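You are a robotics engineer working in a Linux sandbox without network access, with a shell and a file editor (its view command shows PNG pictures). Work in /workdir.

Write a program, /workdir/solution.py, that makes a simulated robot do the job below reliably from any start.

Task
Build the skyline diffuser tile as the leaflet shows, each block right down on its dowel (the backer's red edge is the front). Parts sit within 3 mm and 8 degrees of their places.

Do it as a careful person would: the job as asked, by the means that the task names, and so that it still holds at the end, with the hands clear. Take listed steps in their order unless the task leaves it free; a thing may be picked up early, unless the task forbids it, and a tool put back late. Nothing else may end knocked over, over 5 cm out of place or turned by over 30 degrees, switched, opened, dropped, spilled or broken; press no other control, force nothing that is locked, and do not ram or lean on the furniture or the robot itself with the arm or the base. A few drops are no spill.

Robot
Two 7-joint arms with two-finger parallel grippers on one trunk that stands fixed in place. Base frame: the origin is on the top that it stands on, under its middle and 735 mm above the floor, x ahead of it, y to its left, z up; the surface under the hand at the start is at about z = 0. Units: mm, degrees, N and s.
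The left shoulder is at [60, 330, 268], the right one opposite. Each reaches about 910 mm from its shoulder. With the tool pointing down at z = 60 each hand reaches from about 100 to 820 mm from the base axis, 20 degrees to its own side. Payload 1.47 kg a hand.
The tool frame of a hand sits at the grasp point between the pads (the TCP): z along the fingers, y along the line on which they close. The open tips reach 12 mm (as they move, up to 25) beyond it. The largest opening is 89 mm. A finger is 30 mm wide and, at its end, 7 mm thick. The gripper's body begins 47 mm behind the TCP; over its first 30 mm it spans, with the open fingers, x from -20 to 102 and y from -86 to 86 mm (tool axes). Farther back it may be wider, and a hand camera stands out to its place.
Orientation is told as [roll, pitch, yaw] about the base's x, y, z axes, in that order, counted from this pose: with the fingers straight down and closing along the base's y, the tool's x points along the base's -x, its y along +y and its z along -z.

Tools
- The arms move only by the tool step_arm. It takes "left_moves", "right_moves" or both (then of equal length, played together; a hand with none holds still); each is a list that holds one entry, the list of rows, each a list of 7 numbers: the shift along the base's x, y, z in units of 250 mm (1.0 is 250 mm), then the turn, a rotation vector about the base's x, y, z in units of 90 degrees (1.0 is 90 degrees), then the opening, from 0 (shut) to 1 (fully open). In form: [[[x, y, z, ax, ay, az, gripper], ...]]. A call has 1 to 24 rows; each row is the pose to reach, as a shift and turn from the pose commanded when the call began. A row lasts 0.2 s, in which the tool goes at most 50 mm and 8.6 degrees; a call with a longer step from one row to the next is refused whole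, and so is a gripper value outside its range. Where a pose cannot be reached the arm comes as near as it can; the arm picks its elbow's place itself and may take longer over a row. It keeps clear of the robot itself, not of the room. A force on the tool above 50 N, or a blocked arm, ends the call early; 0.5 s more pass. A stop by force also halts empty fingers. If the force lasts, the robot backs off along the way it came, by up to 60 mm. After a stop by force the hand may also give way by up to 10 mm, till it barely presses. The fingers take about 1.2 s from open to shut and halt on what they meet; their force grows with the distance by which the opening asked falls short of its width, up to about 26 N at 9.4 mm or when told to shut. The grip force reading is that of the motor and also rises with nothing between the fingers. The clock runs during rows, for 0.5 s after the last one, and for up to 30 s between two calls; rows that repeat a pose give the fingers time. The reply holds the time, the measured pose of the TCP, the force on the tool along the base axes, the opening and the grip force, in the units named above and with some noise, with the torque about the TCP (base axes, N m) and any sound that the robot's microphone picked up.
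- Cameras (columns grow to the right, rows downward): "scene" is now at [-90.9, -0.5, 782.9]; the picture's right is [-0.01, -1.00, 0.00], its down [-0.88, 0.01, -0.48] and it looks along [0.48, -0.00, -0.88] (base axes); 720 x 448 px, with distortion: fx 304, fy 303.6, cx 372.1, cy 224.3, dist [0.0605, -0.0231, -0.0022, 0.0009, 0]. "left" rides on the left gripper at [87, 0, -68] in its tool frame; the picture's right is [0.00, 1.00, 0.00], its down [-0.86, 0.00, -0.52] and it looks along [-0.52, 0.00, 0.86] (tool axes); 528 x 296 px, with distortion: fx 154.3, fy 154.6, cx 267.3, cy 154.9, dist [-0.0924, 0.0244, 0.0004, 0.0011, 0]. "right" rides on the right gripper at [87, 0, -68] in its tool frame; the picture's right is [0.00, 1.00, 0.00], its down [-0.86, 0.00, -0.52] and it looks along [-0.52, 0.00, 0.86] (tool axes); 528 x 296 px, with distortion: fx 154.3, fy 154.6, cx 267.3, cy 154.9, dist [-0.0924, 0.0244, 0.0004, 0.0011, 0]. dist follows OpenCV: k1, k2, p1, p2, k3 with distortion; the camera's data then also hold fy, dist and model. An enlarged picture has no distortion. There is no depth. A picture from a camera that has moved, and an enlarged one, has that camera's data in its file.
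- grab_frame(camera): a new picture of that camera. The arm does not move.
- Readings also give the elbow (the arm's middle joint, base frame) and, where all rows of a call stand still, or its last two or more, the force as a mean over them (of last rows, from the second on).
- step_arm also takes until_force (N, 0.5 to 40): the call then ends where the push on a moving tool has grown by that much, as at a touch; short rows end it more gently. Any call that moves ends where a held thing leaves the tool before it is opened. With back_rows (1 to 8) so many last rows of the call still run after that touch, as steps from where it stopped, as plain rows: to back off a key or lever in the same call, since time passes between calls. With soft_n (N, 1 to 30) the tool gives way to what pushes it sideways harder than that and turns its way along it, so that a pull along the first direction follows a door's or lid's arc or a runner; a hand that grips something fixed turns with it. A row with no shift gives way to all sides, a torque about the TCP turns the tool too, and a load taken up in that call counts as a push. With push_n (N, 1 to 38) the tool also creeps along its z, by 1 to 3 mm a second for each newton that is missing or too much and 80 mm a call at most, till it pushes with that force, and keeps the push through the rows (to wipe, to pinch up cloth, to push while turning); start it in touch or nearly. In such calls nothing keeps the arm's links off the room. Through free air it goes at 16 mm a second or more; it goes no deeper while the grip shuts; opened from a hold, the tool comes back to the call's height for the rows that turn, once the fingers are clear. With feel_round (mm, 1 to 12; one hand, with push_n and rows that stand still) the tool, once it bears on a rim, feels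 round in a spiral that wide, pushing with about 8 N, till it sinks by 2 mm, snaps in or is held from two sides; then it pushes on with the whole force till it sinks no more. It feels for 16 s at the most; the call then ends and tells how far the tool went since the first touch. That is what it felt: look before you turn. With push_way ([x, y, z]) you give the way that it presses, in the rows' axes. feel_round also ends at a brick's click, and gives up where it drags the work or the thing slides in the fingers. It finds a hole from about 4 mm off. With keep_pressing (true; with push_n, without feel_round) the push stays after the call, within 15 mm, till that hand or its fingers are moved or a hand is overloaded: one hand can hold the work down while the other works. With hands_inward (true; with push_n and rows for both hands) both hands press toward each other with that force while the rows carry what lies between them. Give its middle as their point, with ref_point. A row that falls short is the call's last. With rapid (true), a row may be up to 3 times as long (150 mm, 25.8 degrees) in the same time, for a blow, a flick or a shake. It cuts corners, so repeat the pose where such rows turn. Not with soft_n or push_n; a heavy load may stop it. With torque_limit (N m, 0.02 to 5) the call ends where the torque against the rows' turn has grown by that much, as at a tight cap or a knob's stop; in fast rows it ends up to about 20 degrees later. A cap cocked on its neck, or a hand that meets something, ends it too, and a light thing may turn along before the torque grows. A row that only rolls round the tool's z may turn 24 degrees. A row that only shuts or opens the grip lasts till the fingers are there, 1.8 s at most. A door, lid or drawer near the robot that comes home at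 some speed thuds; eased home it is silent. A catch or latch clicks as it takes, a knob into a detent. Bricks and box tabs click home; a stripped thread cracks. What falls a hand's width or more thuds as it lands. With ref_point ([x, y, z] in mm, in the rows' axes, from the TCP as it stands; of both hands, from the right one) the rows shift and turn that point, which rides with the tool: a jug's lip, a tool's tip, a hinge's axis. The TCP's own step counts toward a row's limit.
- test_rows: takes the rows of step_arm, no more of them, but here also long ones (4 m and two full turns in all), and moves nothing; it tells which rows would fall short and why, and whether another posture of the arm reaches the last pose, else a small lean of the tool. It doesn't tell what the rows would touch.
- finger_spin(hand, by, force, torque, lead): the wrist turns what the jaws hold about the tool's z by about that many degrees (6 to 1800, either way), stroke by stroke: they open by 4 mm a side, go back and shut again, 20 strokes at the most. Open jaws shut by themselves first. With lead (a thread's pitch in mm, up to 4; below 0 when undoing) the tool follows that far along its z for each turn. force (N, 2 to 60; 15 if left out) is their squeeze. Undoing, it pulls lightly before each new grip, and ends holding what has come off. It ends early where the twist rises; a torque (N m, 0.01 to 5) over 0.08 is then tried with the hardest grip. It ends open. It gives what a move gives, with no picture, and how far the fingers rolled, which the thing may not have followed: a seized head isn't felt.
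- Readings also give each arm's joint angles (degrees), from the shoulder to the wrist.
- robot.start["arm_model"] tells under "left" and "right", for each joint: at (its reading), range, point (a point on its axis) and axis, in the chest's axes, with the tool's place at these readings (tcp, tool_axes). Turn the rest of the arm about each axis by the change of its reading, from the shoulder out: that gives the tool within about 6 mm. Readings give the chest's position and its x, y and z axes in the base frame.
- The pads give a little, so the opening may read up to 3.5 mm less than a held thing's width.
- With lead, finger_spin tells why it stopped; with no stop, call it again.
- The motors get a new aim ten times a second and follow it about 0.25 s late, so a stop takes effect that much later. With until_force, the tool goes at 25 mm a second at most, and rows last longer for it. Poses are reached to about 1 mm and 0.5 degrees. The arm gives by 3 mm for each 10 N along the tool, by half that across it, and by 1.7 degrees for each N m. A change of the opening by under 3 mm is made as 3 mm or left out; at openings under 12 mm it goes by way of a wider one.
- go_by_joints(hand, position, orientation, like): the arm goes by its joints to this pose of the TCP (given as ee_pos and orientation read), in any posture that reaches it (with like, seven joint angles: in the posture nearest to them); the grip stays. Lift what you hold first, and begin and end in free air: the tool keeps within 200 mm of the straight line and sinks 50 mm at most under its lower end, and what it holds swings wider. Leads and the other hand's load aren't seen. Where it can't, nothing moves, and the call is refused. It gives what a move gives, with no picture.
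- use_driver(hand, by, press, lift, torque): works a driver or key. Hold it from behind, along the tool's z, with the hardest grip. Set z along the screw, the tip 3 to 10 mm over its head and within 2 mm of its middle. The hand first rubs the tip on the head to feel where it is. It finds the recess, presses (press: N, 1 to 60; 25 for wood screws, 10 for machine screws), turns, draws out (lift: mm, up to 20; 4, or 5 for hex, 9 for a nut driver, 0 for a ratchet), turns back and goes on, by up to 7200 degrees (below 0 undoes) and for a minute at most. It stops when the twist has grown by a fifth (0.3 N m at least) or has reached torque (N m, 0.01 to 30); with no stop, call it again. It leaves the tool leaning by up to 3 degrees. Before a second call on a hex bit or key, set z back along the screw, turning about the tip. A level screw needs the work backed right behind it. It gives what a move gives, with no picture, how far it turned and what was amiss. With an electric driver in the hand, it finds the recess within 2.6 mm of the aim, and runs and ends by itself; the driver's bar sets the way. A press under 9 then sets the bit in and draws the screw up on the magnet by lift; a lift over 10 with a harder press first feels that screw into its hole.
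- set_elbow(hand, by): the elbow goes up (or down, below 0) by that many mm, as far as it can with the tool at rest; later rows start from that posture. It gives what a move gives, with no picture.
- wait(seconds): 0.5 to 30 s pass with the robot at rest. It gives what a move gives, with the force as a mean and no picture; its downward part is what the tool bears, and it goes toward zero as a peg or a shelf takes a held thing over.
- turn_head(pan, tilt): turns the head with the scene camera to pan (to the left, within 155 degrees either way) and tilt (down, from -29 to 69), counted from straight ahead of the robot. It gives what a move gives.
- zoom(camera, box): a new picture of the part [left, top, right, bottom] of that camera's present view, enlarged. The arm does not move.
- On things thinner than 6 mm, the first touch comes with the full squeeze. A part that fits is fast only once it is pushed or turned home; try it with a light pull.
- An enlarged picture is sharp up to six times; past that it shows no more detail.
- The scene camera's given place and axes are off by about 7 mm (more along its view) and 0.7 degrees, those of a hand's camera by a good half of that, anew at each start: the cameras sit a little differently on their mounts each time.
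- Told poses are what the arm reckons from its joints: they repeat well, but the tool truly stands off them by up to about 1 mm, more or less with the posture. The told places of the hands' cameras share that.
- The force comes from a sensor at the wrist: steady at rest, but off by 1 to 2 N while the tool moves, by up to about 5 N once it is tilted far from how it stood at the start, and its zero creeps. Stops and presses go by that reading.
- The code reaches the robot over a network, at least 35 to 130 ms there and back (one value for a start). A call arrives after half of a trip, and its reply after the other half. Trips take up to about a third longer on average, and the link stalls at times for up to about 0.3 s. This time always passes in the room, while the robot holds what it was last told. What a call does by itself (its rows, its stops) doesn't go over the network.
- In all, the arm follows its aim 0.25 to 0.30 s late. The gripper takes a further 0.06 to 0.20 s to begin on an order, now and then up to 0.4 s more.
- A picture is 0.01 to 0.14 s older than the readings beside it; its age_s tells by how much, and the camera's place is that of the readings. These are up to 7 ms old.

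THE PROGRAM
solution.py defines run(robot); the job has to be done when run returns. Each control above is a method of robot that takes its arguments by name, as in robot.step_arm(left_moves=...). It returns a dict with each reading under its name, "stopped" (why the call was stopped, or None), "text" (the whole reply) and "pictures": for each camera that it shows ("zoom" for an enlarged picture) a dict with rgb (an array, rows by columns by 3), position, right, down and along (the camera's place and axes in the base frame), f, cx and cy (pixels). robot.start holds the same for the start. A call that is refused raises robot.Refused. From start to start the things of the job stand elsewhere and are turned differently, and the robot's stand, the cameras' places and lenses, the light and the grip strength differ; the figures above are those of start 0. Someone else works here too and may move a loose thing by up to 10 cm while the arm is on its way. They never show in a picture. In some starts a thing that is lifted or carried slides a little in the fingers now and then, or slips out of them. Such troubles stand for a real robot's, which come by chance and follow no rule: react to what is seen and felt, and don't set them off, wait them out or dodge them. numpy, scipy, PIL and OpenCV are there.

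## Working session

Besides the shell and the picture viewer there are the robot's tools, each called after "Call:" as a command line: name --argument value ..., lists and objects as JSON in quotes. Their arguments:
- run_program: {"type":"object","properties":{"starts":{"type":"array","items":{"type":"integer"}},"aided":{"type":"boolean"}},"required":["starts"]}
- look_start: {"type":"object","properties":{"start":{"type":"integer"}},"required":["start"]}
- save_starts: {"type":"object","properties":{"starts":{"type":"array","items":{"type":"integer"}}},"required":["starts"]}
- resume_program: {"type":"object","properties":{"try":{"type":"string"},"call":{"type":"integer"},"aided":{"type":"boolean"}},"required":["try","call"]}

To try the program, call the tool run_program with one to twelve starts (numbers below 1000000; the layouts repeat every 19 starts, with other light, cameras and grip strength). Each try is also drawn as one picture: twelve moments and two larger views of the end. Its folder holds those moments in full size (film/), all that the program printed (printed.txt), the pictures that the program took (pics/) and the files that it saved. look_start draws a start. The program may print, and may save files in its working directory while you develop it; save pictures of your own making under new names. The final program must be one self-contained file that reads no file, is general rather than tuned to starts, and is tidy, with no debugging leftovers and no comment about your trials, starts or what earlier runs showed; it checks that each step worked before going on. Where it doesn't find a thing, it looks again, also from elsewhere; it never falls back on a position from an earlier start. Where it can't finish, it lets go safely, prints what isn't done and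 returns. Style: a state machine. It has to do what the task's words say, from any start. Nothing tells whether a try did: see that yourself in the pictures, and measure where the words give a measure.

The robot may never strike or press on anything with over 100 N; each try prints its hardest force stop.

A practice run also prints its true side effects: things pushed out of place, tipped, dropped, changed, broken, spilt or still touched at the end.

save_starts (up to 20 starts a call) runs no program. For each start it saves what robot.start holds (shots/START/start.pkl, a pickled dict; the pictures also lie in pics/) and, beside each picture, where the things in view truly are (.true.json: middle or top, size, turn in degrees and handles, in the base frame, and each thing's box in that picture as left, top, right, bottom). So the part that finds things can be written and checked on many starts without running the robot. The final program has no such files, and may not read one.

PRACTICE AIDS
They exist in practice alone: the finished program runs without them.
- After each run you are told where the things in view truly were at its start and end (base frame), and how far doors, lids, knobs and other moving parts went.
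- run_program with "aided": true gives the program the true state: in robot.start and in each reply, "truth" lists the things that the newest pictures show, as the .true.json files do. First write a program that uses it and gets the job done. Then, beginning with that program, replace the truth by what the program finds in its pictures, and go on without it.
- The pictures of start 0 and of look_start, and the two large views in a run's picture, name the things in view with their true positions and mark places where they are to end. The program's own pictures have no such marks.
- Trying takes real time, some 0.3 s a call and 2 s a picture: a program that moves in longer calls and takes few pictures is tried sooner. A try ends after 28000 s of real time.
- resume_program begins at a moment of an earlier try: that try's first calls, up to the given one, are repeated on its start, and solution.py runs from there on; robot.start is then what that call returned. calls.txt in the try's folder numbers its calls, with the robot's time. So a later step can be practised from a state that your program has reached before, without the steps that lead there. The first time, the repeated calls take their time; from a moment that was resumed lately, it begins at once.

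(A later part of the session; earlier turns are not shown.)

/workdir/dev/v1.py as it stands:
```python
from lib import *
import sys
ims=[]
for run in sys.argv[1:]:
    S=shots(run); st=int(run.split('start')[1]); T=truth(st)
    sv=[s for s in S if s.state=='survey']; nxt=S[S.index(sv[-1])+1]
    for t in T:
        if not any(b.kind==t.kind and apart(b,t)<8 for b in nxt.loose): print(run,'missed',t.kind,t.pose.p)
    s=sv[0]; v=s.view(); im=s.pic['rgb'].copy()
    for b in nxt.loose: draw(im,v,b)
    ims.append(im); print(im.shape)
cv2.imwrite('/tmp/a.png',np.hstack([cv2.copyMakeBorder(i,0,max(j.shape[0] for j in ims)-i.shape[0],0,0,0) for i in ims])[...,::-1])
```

Call:
run_program --starts '[3,5,8,11]' --aided true

```text
start 3: the program ran to its end; ended at 1121 s after 552 calls; force stops 0; side effects: none; picture: runs/017_start3/film.png
truly, at the start (base frame, mm): three-inch tile block middle [450.0, 251.0, 38.0], turned -77.0 degrees; one-inch tile block middle [292.0, 166.0, 13.0], turned -125.0 degrees; four-inch tile block middle [515.0, 208.0, 51.0], turned -75.0 degrees; two-inch tile block middle [249.0, 276.0, 25.0], turned -102.0 degrees; four-inch tile block middle [429.0, -244.0, 51.0], turned -82.0 degrees; two-inch tile block middle [103.0, -159.0, 25.0], turned -91.0 degrees; three-inch tile block middle [180.0, -140.0, 38.0], turned -97.0 degrees; one-inch tile block middle [260.0, -193.0, 13.0], turned -115.0 degrees; one-inch tile block middle [355.0, 175.0, 13.0], turned -97.0 degrees; three-inch tile block middle [473.0, 330.0, 38.0], turned 69.0 degrees; two-inch tile block middle [428.0, 169.0, 25.0], turned -108.0 degrees; four-inch tile block middle [589.0, 228.0, 51.0], turned -72.0 degrees; two-inch tile block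 middle [424.0, -170.0, 25.0], turned -103.0 degrees; four-inch tile block middle [389.0, -307.0, 51.0], turned -110.0 degrees; one-inch tile block middle [329.0, -171.0, 13.0], turned -105.0 degrees; three-inch tile block middle [249.0, -311.0, 38.0], turned -165.0 degrees
truly, at the end (base frame, mm): three-inch tile block middle [405.0, 62.0, 50.0], turned -96.0 degrees; one-inch tile block middle [279.0, -2.0, 25.0], turned -95.0 degrees; four-inch tile block middle [366.0, 66.0, 63.0], turned -96.0 degrees; two-inch tile block middle [288.0, 75.0, 37.0], turned -97.0 degrees; four-inch tile block middle [313.0, -45.0, 63.0], turned -97.0 degrees; two-inch tile block middle [318.0, -7.0, 37.0], turned -7.0 degrees; three-inch tile block middle [274.0, -41.0, 50.0], turned -97.0 degrees; one-inch tile block middle [400.0, 23.0, 25.0], turned -97.0 degrees; one-inch tile block middle [327.0, 71.0, 25.0], turned -97.0 degrees; three-inch tile block middle [322.0, 32.0, 50.0], turned 84.0 degrees; two-inch tile block middle [361.0, 27.0, 37.0], turned -96.0 degrees; four-inch tile block middle [395.0, -16.0, 63.0], turned -97.0 degrees; two-inch tile block middle [391.0, -55.0, 37.0], turned -96.0 degrees; four-inch tile block middle [482.0, 20.0, 23.0], turned -20.0 degrees; one-inch tile block middle [352.0, -51.0, 25.0], turned -94.0 degrees; three-inch tile block middle [356.0, -11.0, 50.0], turned 83.0 degrees
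Not finished: the hands cannot get at a pale four-inch block. Blocks still to set: 1 pale four-inch.
placed 15 real 906 cpu 153 61:carry>lost 63:choose>search 207:carry>lost 209:choose>search 251:grip>choose 354:carry>lost 356:choose>search 402:grip>approach 404:approach>choose 468:carry>lost 490:approach>choose 490:choose>search 520:choose>search 531:choose>search 541:choose>search

start 5: the program ran to its end; ended at 924 s after 475 calls; force stops 0; side effects: none; picture: runs/017_start5/film.png
truly, at the start (base frame, mm): three-inch tile block middle [376.0, 263.0, 38.0], turned -89.0 degrees; one-inch tile block middle [164.0, 165.0, 13.0], turned -62.0 degrees; four-inch tile block middle [443.0, 237.0, 51.0], turned -85.0 degrees; two-inch tile block middle [170.0, 242.0, 25.0], turned -95.0 degrees; four-inch tile block middle [453.0, -201.0, 51.0], turned -59.0 degrees; two-inch tile block middle [276.0, -228.0, 25.0], turned -68.0 degrees; three-inch tile block middle [347.0, -247.0, 38.0], turned -88.0 degrees; one-inch tile block middle [234.0, -147.0, 13.0], turned -81.0 degrees; one-inch tile block middle [307.0, 198.0, 13.0], turned -68.0 degrees; three-inch tile block middle [322.0, 400.0, 38.0], turned -68.0 degrees; two-inch tile block middle [426.0, 179.0, 25.0], turned -91.0 degrees; four-inch tile block middle [486.0, 365.0, 51.0], turned -77.0 degrees; two-inch tile block middle [385.0, -169.0, 25.0], turned 44.0 degrees; four-inch tile block middle [462.0, -311.0, 51.0], turned -77.0 degrees; one-inch tile block middle [305.0, -165.0, 13.0], turned -93.0 degrees; three-inch tile block middle [197.0, -301.0, 38.0], turned -80.0 degrees
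truly, at the end (base frame, mm): three-inch tile block middle [404.0, 61.0, 50.0], turned -96.0 degrees; one-inch tile block middle [400.0, 23.0, 25.0], turned -96.0 degrees; four-inch tile block middle [283.0, 35.0, 63.0], turned -6.0 degrees; two-inch tile block middle [288.0, 74.0, 37.0], turned -96.0 degrees; four-inch tile block middle [396.0, -16.0, 63.0], turned -6.0 degrees; two-inch tile block middle [318.0, -8.0, 37.0], turned -96.0 degrees; three-inch tile block middle [275.0, -42.0, 50.0], turned -97.0 degrees; one-inch tile block middle [279.0, -3.0, 25.0], turned -96.0 degrees; one-inch tile block middle [327.0, 70.0, 25.0], turned -96.0 degrees; three-inch tile block middle [323.0, 31.0, 50.0], turned -96.0 degrees; two-inch tile block middle [361.0, 27.0, 37.0], turned -97.0 degrees; four-inch tile block middle [365.0, 66.0, 63.0], turned -96.0 degrees; two-inch tile block middle [391.0, -55.0, 37.0], turned 83.0 degrees; four-inch tile block middle [314.0, -46.0, 63.0], turned -97.0 degrees; one-inch tile block middle [353.0, -51.0, 25.0], turned -97.0 degrees; three-inch tile block middle [357.0, -12.0, 50.0], turned -96.0 degrees
The tile is built: all sixteen blocks are down on their dowels.
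placed 16 real 717 cpu 72 61:carry>lost 63:choose>search 79:grip>choose 209:carry>lost 211:choose>search 342:carry>lost 344:choose>search 439:carry>lost 441:choose>search

start 8: the program ran to its end; ended at 1001 s after 506 calls; force stops 0; side effects: none; picture: runs/017_start8/film.png
truly, at the start (base frame, mm): three-inch tile block middle [384.0, 250.0, 38.0], turned 173.0 degrees; one-inch tile block middle [247.0, 229.0, 13.0], turned -84.0 degrees; four-inch tile block middle [472.0, 265.0, 51.0], turned -95.0 degrees; two-inch tile block middle [172.0, 195.0, 25.0], turned -131.0 degrees; four-inch tile block middle [409.0, -263.0, 51.0], turned 21.0 degrees; two-inch tile block middle [313.0, -310.0, 25.0], turned 84.0 degrees; three-inch tile block middle [320.0, -240.0, 38.0], turned -85.0 degrees; one-inch tile block middle [168.0, -140.0, 13.0], turned -110.0 degrees; one-inch tile block middle [283.0, 158.0, 13.0], turned -75.0 degrees; three-inch tile block middle [336.0, 333.0, 38.0], turned -115.0 degrees; two-inch tile block middle [447.0, 201.0, 25.0], turned -103.0 degrees; four-inch tile block middle [454.0, 345.0, 51.0], turned -132.0 degrees; two-inch tile block middle [378.0, -179.0, 25.0], turned -92.0 degrees; four-inch tile block middle [387.0, -374.0, 51.0], turned -82.0 degrees; one-inch tile block middle [294.0, -127.0, 13.0], turned -88.0 degrees; three-inch tile block middle [217.0, -351.0, 38.0], turned -121.0 degrees
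truly, at the end (base frame, mm): three-inch tile block middle [322.0, 32.0, 50.0], turned 83.0 degrees; one-inch tile block middle [399.0, 23.0, 25.0], turned -97.0 degrees; four-inch tile block middle [283.0, 37.0, 63.0], turned -7.0 degrees; two-inch tile block middle [288.0, 76.0, 37.0], turned -96.0 degrees; four-inch tile block middle [313.0, -45.0, 63.0], turned -7.0 degrees; two-inch tile block middle [317.0, -6.0, 37.0], turned 83.0 degrees; three-inch tile block middle [274.0, -41.0, 50.0], turned -97.0 degrees; one-inch tile block middle [278.0, -2.0, 25.0], turned -97.0 degrees; one-inch tile block middle [326.0, 71.0, 25.0], turned -96.0 degrees; three-inch tile block middle [404.0, 62.0, 50.0], turned -99.0 degrees; two-inch tile block middle [361.0, 28.0, 37.0], turned -7.0 degrees; four-inch tile block middle [365.0, 67.0, 63.0], turned -97.0 degrees; two-inch tile block middle [390.0, -54.0, 37.0], turned -96.0 degrees; four-inch tile block middle [395.0, -15.0, 63.0], turned -96.0 degrees; one-inch tile block middle [352.0, -49.0, 25.0], turned -97.0 degrees; three-inch tile block middle [356.0, -11.0, 50.0], turned -96.0 degrees
The tile is built: all sixteen blocks are down on their dowels.
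placed 16 real 799 cpu 111 62:carry>lost 64:choose>search 207:carry>lost 209:choose>search 337:carry>lost 339:choose>search 414:grip>approach 416:approach>choose 445:carry>lost 447:choose>search 473:set_down>reroute

start 11: the program ran to its end; ended at 1261 s after 635 calls; force stops 0; side effects: none; picture: runs/017_start11/film.png
truly, at the start (base frame, mm): three-inch tile block middle [353.0, 264.0, 38.0], turned -88.0 degrees; one-inch tile block middle [283.0, 158.0, 13.0], turned -87.0 degrees; four-inch tile block middle [515.0, 257.0, 51.0], turned -116.0 degrees; two-inch tile block middle [211.0, 166.0, 25.0], turned -124.0 degrees; four-inch tile block middle [378.0, -257.0, 51.0], turned -123.0 degrees; two-inch tile block middle [189.0, -206.0, 25.0], turned -94.0 degrees; three-inch tile block middle [294.0, -252.0, 38.0], turned -86.0 degrees; one-inch tile block middle [127.0, -54.0, 13.0], turned -126.0 degrees; one-inch tile block middle [341.0, 157.0, 13.0], turned -96.0 degrees; three-inch tile block middle [317.0, 345.0, 38.0], turned -75.0 degrees; two-inch tile block middle [485.0, 190.0, 25.0], turned 89.0 degrees; four-inch tile block middle [448.0, 263.0, 51.0], turned -104.0 degrees; two-inch tile block middle [417.0, -142.0, 25.0], turned -97.0 degrees; four-inch tile block middle [304.0, -380.0, 51.0], turned -91.0 degrees; one-inch tile block middle [291.0, -176.0, 13.0], turned -100.0 degrees; three-inch tile block middle [215.0, -352.0, 38.0], turned -86.0 degrees
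truly, at the end (base frame, mm): three-inch tile block middle [405.0, 62.0, 50.0], turned -97.0 degrees; one-inch tile block middle [400.0, 23.0, 25.0], turned -97.0 degrees; four-inch tile block middle [366.0, 66.0, 63.0], turned -96.0 degrees; two-inch tile block middle [288.0, 75.0, 37.0], turned -97.0 degrees; four-inch tile block middle [313.0, -46.0, 63.0], turned -97.0 degrees; two-inch tile block middle [318.0, -7.0, 37.0], turned -97.0 degrees; three-inch tile block middle [275.0, -41.0, 50.0], turned -97.0 degrees; one-inch tile block middle [279.0, -3.0, 25.0], turned -97.0 degrees; one-inch tile block middle [327.0, 71.0, 25.0], turned -97.0 degrees; three-inch tile block middle [322.0, 32.0, 50.0], turned -98.0 degrees; two-inch tile block middle [362.0, 27.0, 37.0], turned 84.0 degrees; four-inch tile block middle [283.0, 36.0, 63.0], turned -6.0 degrees; two-inch tile block middle [391.0, -55.0, 37.0], turned -96.0 degrees; four-inch tile block middle [396.0, -16.0, 63.0], turned -97.0 degrees; one-inch tile block middle [352.0, -50.0, 25.0], turned -96.0 degrees; three-inch tile block middle [357.0, -12.0, 50.0], turned -96.0 degrees
The tile is built: all sixteen blocks are down on their dowels.
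placed 16 real 1003 cpu 143 31:choose>search 122:carry>lost 124:choose>search 244:grip>choose 273:carry>lost 275:choose>search 309:carry>lost 311:choose>search 419:carry>lost 421:choose>search 517:carry>lost 519:choose>search 557:grip>approach 559:approach>choose
```

```bash
cd /workdir/runs; sed -n '/^468 /,$p' 017_start3/trace.txt | cut -c1-260; echo; sed -n '/^447 /,/^49[0-9] /p' 017_start8/trace.txt | cut -c1-230; echo; sed -n '4,7p' 017_start11/trace.txt | cut -c1-300; grep -h "STOP\|REFUSED" 017*/trace.txt | cut -c1-150 | sort | uniq -c; cd ../dev; python3 v1.py 017_start11; ls ../runs/017_start3/film | tail -3
```

```text
468 t920 cpu0.0 carry->LOST  
470 t924 cpu0.0 lost->CHOOSE  
470 t924 cpu2.2 choose->APPROACH left k3 [515.4 208.2  50.8] up1.0 tilt0 g0.0 c4.8 -> (1, 0) 
473 t934 cpu0.6 approach->GRIP left k3 [515.  208.5  50.8] up1.0 tilt0 g0.0 c3.6 -> (1, 0) miss[0, 0, 0, 0] 
483 t948 cpu0.2 aim->SEAT held [ 0.1 -0.1  0.3] [-0.   0.2  0. ] ['tile[ 0.4 -0.5] -0.12 s0.88']
485 t957 cpu0.0 seat->RELEASE off [ 0.3 -0.1  0.2] 
487 t960 cpu1.0 choose->APPROACH left k3 [551.4 219.   50.8] up1.0 tilt0 g0.0 c4.4 -> (0, 2) 
490 t965 cpu0.4 approach->CHOOSE left k3 [551.4 219.   50.8] up1.0 tilt0 g0.0 c4.4 -> (0, 2) miss[0, 0, 0, 1] 
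490 t965 cpu0.0 choose->SEARCH left k3 [551.4 219.   50.8] up1.0 tilt0 g0.0 c4.4 -> (0, 2) 
504 t1001 cpu12.5 search->CHOOSE  miss[0, 0, 0, 0] ['fallen k3 n2 none', 'fallen k3 n4 [482.3  20.9  22.6] ax[-0.3 -0.9 -0. ]', 'FLIPPED']
504 t1001 cpu0.3 choose->APPROACH left k3 [589.6 228.9  50.8] up1.0 tilt0 g0.0 c6.8 -> (0, 2) 
506 t1003 cpu0.6 approach->GRIP left k3 [589.5 228.8  50.8] up1.0 tilt0 g0.0 c6.8 -> (0, 2) miss[0, 0, 0, 0] 
516 t1018 cpu0.2 aim->SEAT held [ 0.4 -0.1  0.4] [-0. -0.  0.] ['tile[ 0.  -0.5] -0.29 s0.91']
518 t1026 cpu0.0 seat->RELEASE off [ 0.5 -0.1  0.5] 
520 t1029 cpu0.8 choose->SEARCH left k3 [589.5 228.8  50.8] up1.0 tilt0 g0.0 c6.8 -> (0, 2) 
531 t1061 cpu8.0 search->CHOOSE  miss[0, 0, 0, 0] ['fallen k3 n4 [482.3  21.   23.2] ax[0.3 0.9 0. ]']
531 t1061 cpu0.8 choose->SEARCH left k3 [589.5 228.8  50.8] up1.0 tilt0 g0.0 c6.8 -> (0, 2) 
541 t1089 cpu7.5 search->CHOOSE  miss[0, 0, 0, 0] ['fallen k3 n4 [482.3  20.8  23.2] ax[0.3 0.9 0. ]']
541 t1089 cpu0.8 choose->SEARCH left k3 [589.5 228.8  50.8] up1.0 tilt0 g0.0 c6.8 -> (0, 2) 
551 t1115 cpu7.2 search->CHOOSE  miss[0, 0, 0, 0] ['fallen k3 n4 [482.2  20.9  23.4] ax[-0.3 -0.9 -0. ]', 'FLIPPED']
551 t1115 cpu0.7 choose->GIVE_UP left k3 [589.5 228.8  50.8] up1.0 tilt0 g0.0 c6.8 -> (0, 2) 
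Not finished: the hands cannot get at a pale four-inch block. Blocks still to set: 1 pale four-inch.
552 t1121 cpu0.0 give_up->DONE  

447 t881 cpu0.0 lost->CHOOSE  
447 t881 cpu0.0 choose->SEARCH left k3 [393.8 284.9  50.8] up1.0 tilt0 g0.0 c1.8 -> (3, 1) 
459 t905 cpu4.8 search->CHOOSE  miss[0, 0, 0, 0] ['fallen k3 n4 [235.2 200.9  19.1] ax[ 0.4 -0.9  0. ]', 'FLIPPED']
459 t905 cpu0.8 choose->APPROACH right k3 [235.2 200.9  19.1] up-0.0 tilt30 g1.7 c28.3 -> [295.  210.   50.8] 
462 t913 cpu0.4 approach->GRIP right k3 [235.7 200.7  19.1] up-0.0 tilt30 g0.5 c29.5 -> [295.  210.   50.8] miss[0, 0, 0, 0] 
472 t934 cpu0.2 aim->SET_DOWN held [-0.3 -0.3  0.5] [0.1 0.1 0. ] 
473 t938 cpu0.0 set_down->REROUTE off [ 0.7  3.7 26.4] 
473 t938 cpu0.2 reroute->CARRY right k3 [235.7 200.7  19.1] up-0.0 tilt30 g0.5 c29.5 -> [320.  385.   50.8] 
477 t944 cpu0.2 aim->SET_DOWN held [-0.  -0.5  0.5] [ 0.3 -0.1  0.1] 
478 t947 cpu0.0 set_down->RELEASE off [ 0.1  0.1 -0. ] 
480 t950 cpu0.3 choose->APPROACH left k3 [320.  385.   50.8] up1.0 tilt0 g0.0 c2.8 -> (3, 1) 
484 t958 cpu0.4 approach->GRIP left k3 [318.1 385.7  50.8] up1.0 tilt0 g0.0 c2.9 -> (3, 1) miss[0, 0, 0, 0] 
494 t974 cpu0.2 aim->SEAT held [-0.2 -0.1  0.1] [-0.   0.2  0. ] ['tile[0.  0.6] -0.32 s0.88']

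31 t44 cpu2.9 survey->CHOOSE  miss[0, 0, 0, 1] 
31 t44 cpu0.0 choose->SEARCH  
91 t188 cpu44.8 search->CHOOSE  miss[0, 0, 0, 0] ['fallen k3 n3 none', 'fallen k3 n4 none', 'fallen k3 n3 none', 'fallen k3 n4 none', 'fallen k3 n4 none', 'fallen k3 n2 none', 'fallen k3 n2 none']
91 t188 cpu1.1 choose->APPROACH left k0 [340.8 156.9  12.7] up1.0 tilt0 g1.2 c2.6 -> (2, 0) 
      1    STOP step_arm stopped in row 4 (right hand): the held thing left the tool; the commanded pose is now the measured one
      1    STOP step_arm stopped in row 6 (left hand): the held thing left the tool; the commanded pose is now the measured one
017_start11 missed 3 [ 378. -257.   51.]
(450, 720, 3)
09_818s.png
10_957s.png
11_1121s.png
```

View /workdir/runs/017_start3/film.png

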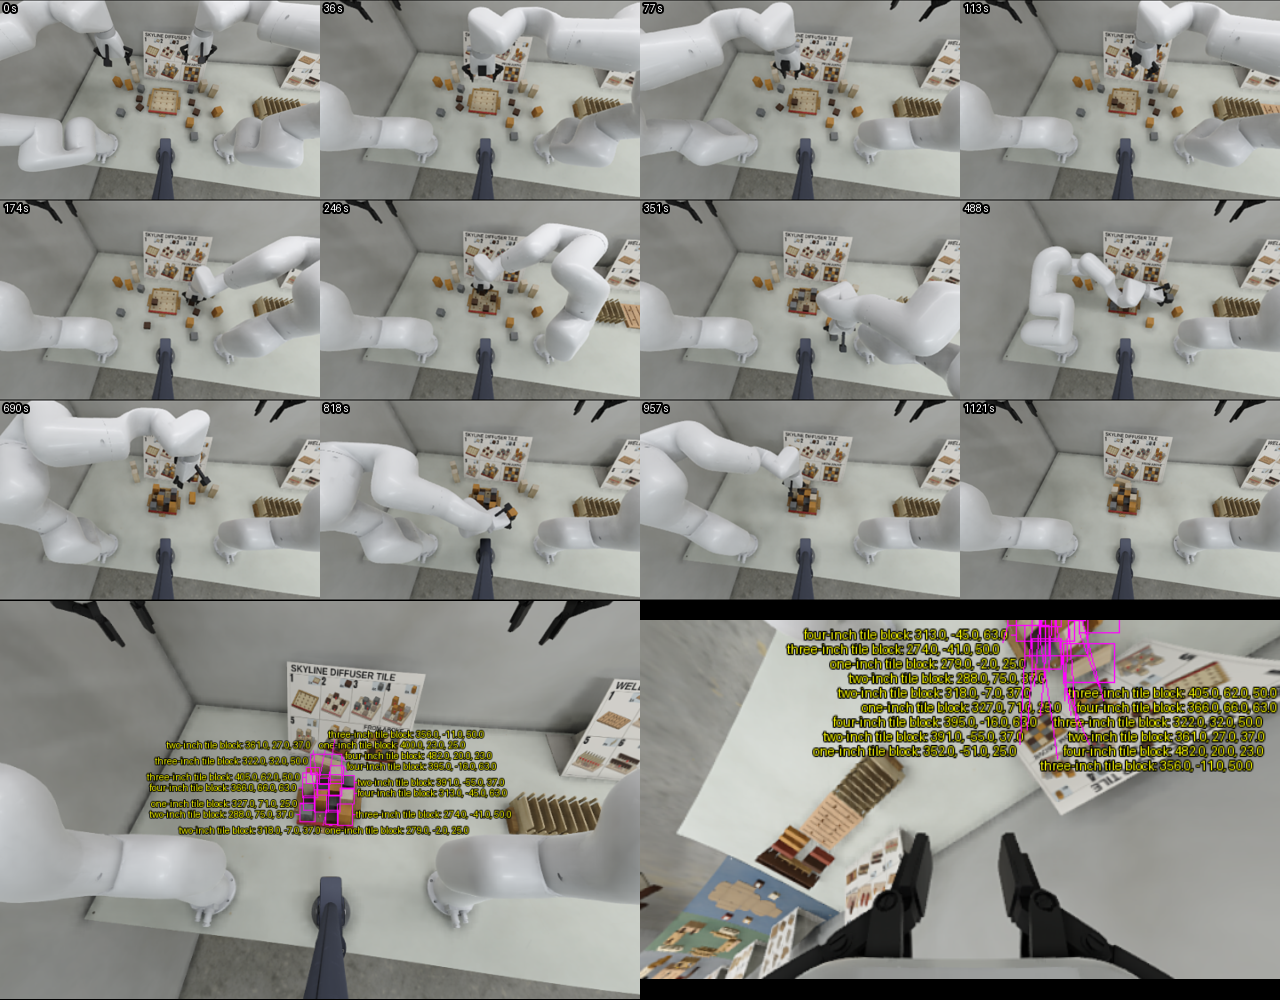

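View /tmp/a.png

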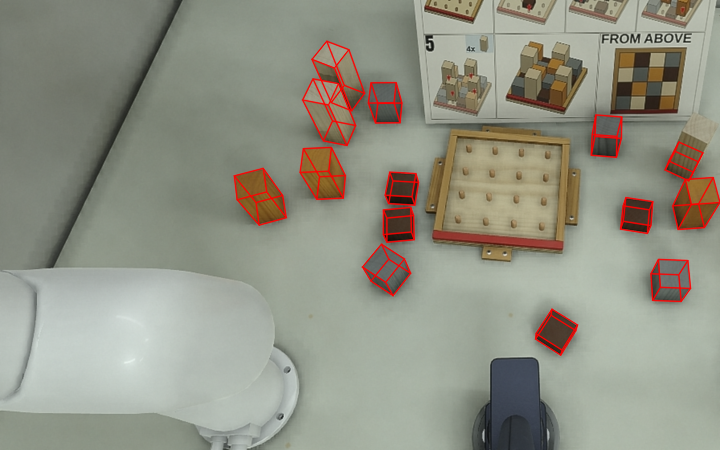

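```bash
cd /workdir; ls; ls dev; wc -l dev/p*_*.py; cat dev/mk.sh; cat dev/tail.py; ls runs | tail -20
```

```text
dev
pics
runs
shots
solution.py
start0
bak
base.py
base2.py
calls.py
e1.py
e2.py
ed.py
exp.sh
kin.py
lib.py
m1.py
m2.py
m3.py
m4.py
m5.py
m6.py
m7.py
mk.sh
mont.py
p0.npy
p1_geo.py
p2_see.py
p3_leaflet.py
p4_arm.py
p5_bench.py
p6_plan.py
p7_job.py
so.py
t1.py
t10.py
t11.py
t12.py
t2.py
t3.py
t4.py
t5.py
t6.py
t7.py
t8.py
t9.py
tail.py
u1.py
u2.py
u3.py
u4.py
u5.py
u6.py
u7.py
v1.py
v2.py
v3.py
v4.py
v5.py
v6.py
v7.py
v8.py
v9.py
  241 dev/p1_geo.py
  485 dev/p2_see.py
   57 dev/p3_leaflet.py
  204 dev/p4_arm.py
  143 dev/p5_bench.py
  261 dev/p6_plan.py
  391 dev/p7_job.py
 1782 total
#!/bin/bash
cd /workdir/dev
if [ "$1" = final ]; then cat p[0-9]_*.py > ../solution.py; else cat p[0-9]_*.py tail.py > ../solution.py; fi
python3 -c "import ast;ast.parse(open('../solution.py').read())"; python3 -m pyflakes ../solution.py 2>/dev/null | head; wc -l ../solution.py


# ======== DEV ONLY
import pickle, time, traceback
np.set_printoptions(suppress=True, precision=1, linewidth=200)
LOG = []; TRACE = []; say = print
INJECT = {2: 0.93, 10: 0.85, 17: 0.95, 22: 0.9}
def print(*a):
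    TRACE.append(' '.join(map(str, a)))
    if str(a[0]).startswith(('Not', 'Trace', 'The tile')): say(*a)
def _wrap():
    global run, fit_tile, fit_held, find_fallen, right_way_round
    def state(name):
        f = getattr(Job, name)
        def g(self):
            t = time.process_time(); LOG.append(dict(t='state', name=name, call=N[0]))
            if name == 'carry':
                C[0] += 1
                if C[0] in INJECT:
                    a, m = self.move.arm, self.move; part = INJECT[C[0]]
                    a.move(m.route[0]); a.move(m.route[0].toward(m.route[-1], part).shifted(np.array([7., 9, 0])))
                    a.set_opening(50); a.set_opening(0); print('   INJECTED', a.pose.p)
            r = f(self); extra = ''; m = self.move; rd = self.link.readings
            if name in ('choose', 'approach', 'reroute') and m: extra = f'{m.arm.name}{m.twist or ""} k{m.block.kind} {m.block.pose.p} up{m.block.pose.R[2,2]:.1f} tilt{np.degrees(np.arccos(min(1,-m.tool.R[2,2]))):.0f} g{m.grasp.cost:.1f} c{m.cost:.1f} -> {self.bench.cell_under(m.goal) or m.goal.pose.p}'
            if name in ('survey', 'approach', 'search'): extra += f' miss{[self.bench.missing(k) for k in range(4)]}'
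            if name == 'calibrate': extra = ' '.join(f'{a.backer.pose.p[:2]} {a.backer.pose.yaw:.2f} {a.mount_error}' for a in self.arms if a.backer) + f' scene {self.scene_error}'
            if name == 'read_plan' and self.bench.plan: extra = ''.join('BGOP'[k] for k in self.bench.plan.values()) + f' {self.bench.leaflet.pose.p}'
            if name == 'aim' and self.held:
                d = m.grasp.pose @ self.held.pose; extra = f'held {d.p} {turn_between(np.eye(3), d.R)}'
            if name in ('seat', 'set_down') and self.held:
                a = m.arm; extra = f'off {a.pose.p - self.down.p}'
            if name not in ('carry', 'release', 'grip') or r.name not in ('AIM', 'CHOOSE', 'CARRY') or (name, r.name) == ('grip', 'CHOOSE'): print(f'{N[0]} t{rd["time"]:.0f} cpu{time.process_time()-t:.1f} {name}->{r.name} {extra} {INFO or ""}'[:900])
            if r.name in ('LOST', 'SEARCH', 'REROUTE') or (name, r.name) in (('grip', 'APPROACH'), ('approach', 'CHOOSE'), ('seat', 'CARRY'), ('inspect', 'CHOOSE'), ('grip', 'CHOOSE')): EV.append(f'{N[0]}:{name}>{r.name.lower()}')
            INFO.clear()
            return r
        setattr(Job, name, g)
    for s in State:
        if s is not State.DONE: state(s.name.lower())
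    N = [0]; C = [0]; INFO = []; EV = []
    ft, fh, ff, rw = fit_tile, fit_held, find_fallen, right_way_round
    def fit_tile(view, backer, placed):
        r = ft(view, backer, placed); INFO.append(f'tile{(r[0].pose.p-backer.pose.p)[:2]} {r[0].pose.yaw-backer.pose.yaw:.2f} s{r[1]:.2f}'); return r
    def find_fallen(views, kind, known, area):
        r = ff(views, kind, known, area); INFO.append(f'fallen k{kind} n{len(views)} ' + (f'{r.pose.p} ax{r.pose.R[:,2]}' if r else 'none')); return r
    def right_way_round(view, block, behind):
        r = rw(view, block, behind)
        if r is not block: INFO.append('end unseen' if r is None else 'FLIPPED')
        return r
    pr = Arm.press
    def press(a, f, z):
        j = J[0]; before = a.pose.p - j.down.p; r = pr(a, f, z); INFO.append(f'{before}>{a.pose.p - j.down.p} c{r[:2]}'); return r
    Arm.press = press
    class Spy:
        def __init__(s, robot): s.r = robot; s.start = robot.start; s.Refused = robot.Refused
        def __getattr__(s, name):
            def f(**kw):
                N[0] += 1
                try: r = getattr(s.r, name)(**kw)
                except s.Refused as e:
                    print('   REFUSED', name, str(e)[:160]); raise
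                if r.get('stopped') and 'until_force' not in kw: print('   STOP', name, r['stopped'])
                if name == 'test_rows' and 'short' in r['text']: print('   ', r['text'][:200])
                e = dict(t=name, call=N[0], kw=kw, r={k: v for k, v in r.items() if k != 'pictures'})
                if name == 'zoom':
                    p = dict(r['pictures']['zoom']); p.pop('rgb'); e['pic'] = p
                    e['state'] = pickle.dumps(dict(loose=[(b.kind, b.pose.p, b.pose.R) for b in J[0].bench.loose], placed=list(J[0].bench.placed), held=J[0].held and (J[0].held.kind, J[0].held.pose.p, J[0].held.pose.R), me={a.name: a.mount_error for a in J[0].arms}, se=J[0].scene_error, rd={k: v for k, v in J[0].link.readings.items() if k not in ('pictures', 'arm_model')}, backer=J[0].bench.backer and (*J[0].bench.backer.pose.p[:2], J[0].bench.backer.pose.yaw), leaflet=J[0].bench.leaflet and (J[0].bench.leaflet.pose.p, J[0].bench.leaflet.pose.R)))
                LOG.append(e)
                return r
            return f
    J = []
    def run(robot):
        t = time.time()
        try:
            J.append(Job(Spy(robot))); J[0].run()
        except Exception: print(traceback.format_exc()[-900:])
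        pickle.dump(LOG, open('log.pkl', 'wb'))
        open('trace.txt', 'w').write('\n'.join(TRACE) + '\n')
        say('placed', len(J[0].bench.placed), 'real', round(time.time() - t), 'cpu', round(time.process_time()), ' '.join(EV)[:400])
_wrap()
013_start50
013_start51
013_start67
014_start38
014_start47
014_start67
015_start38
015_start40
015_start47
015_start50
015_start51
015_start67
016_start1
016_start3
016_start5
016_start8
017_start11
017_start3
017_start5
017_start8
```

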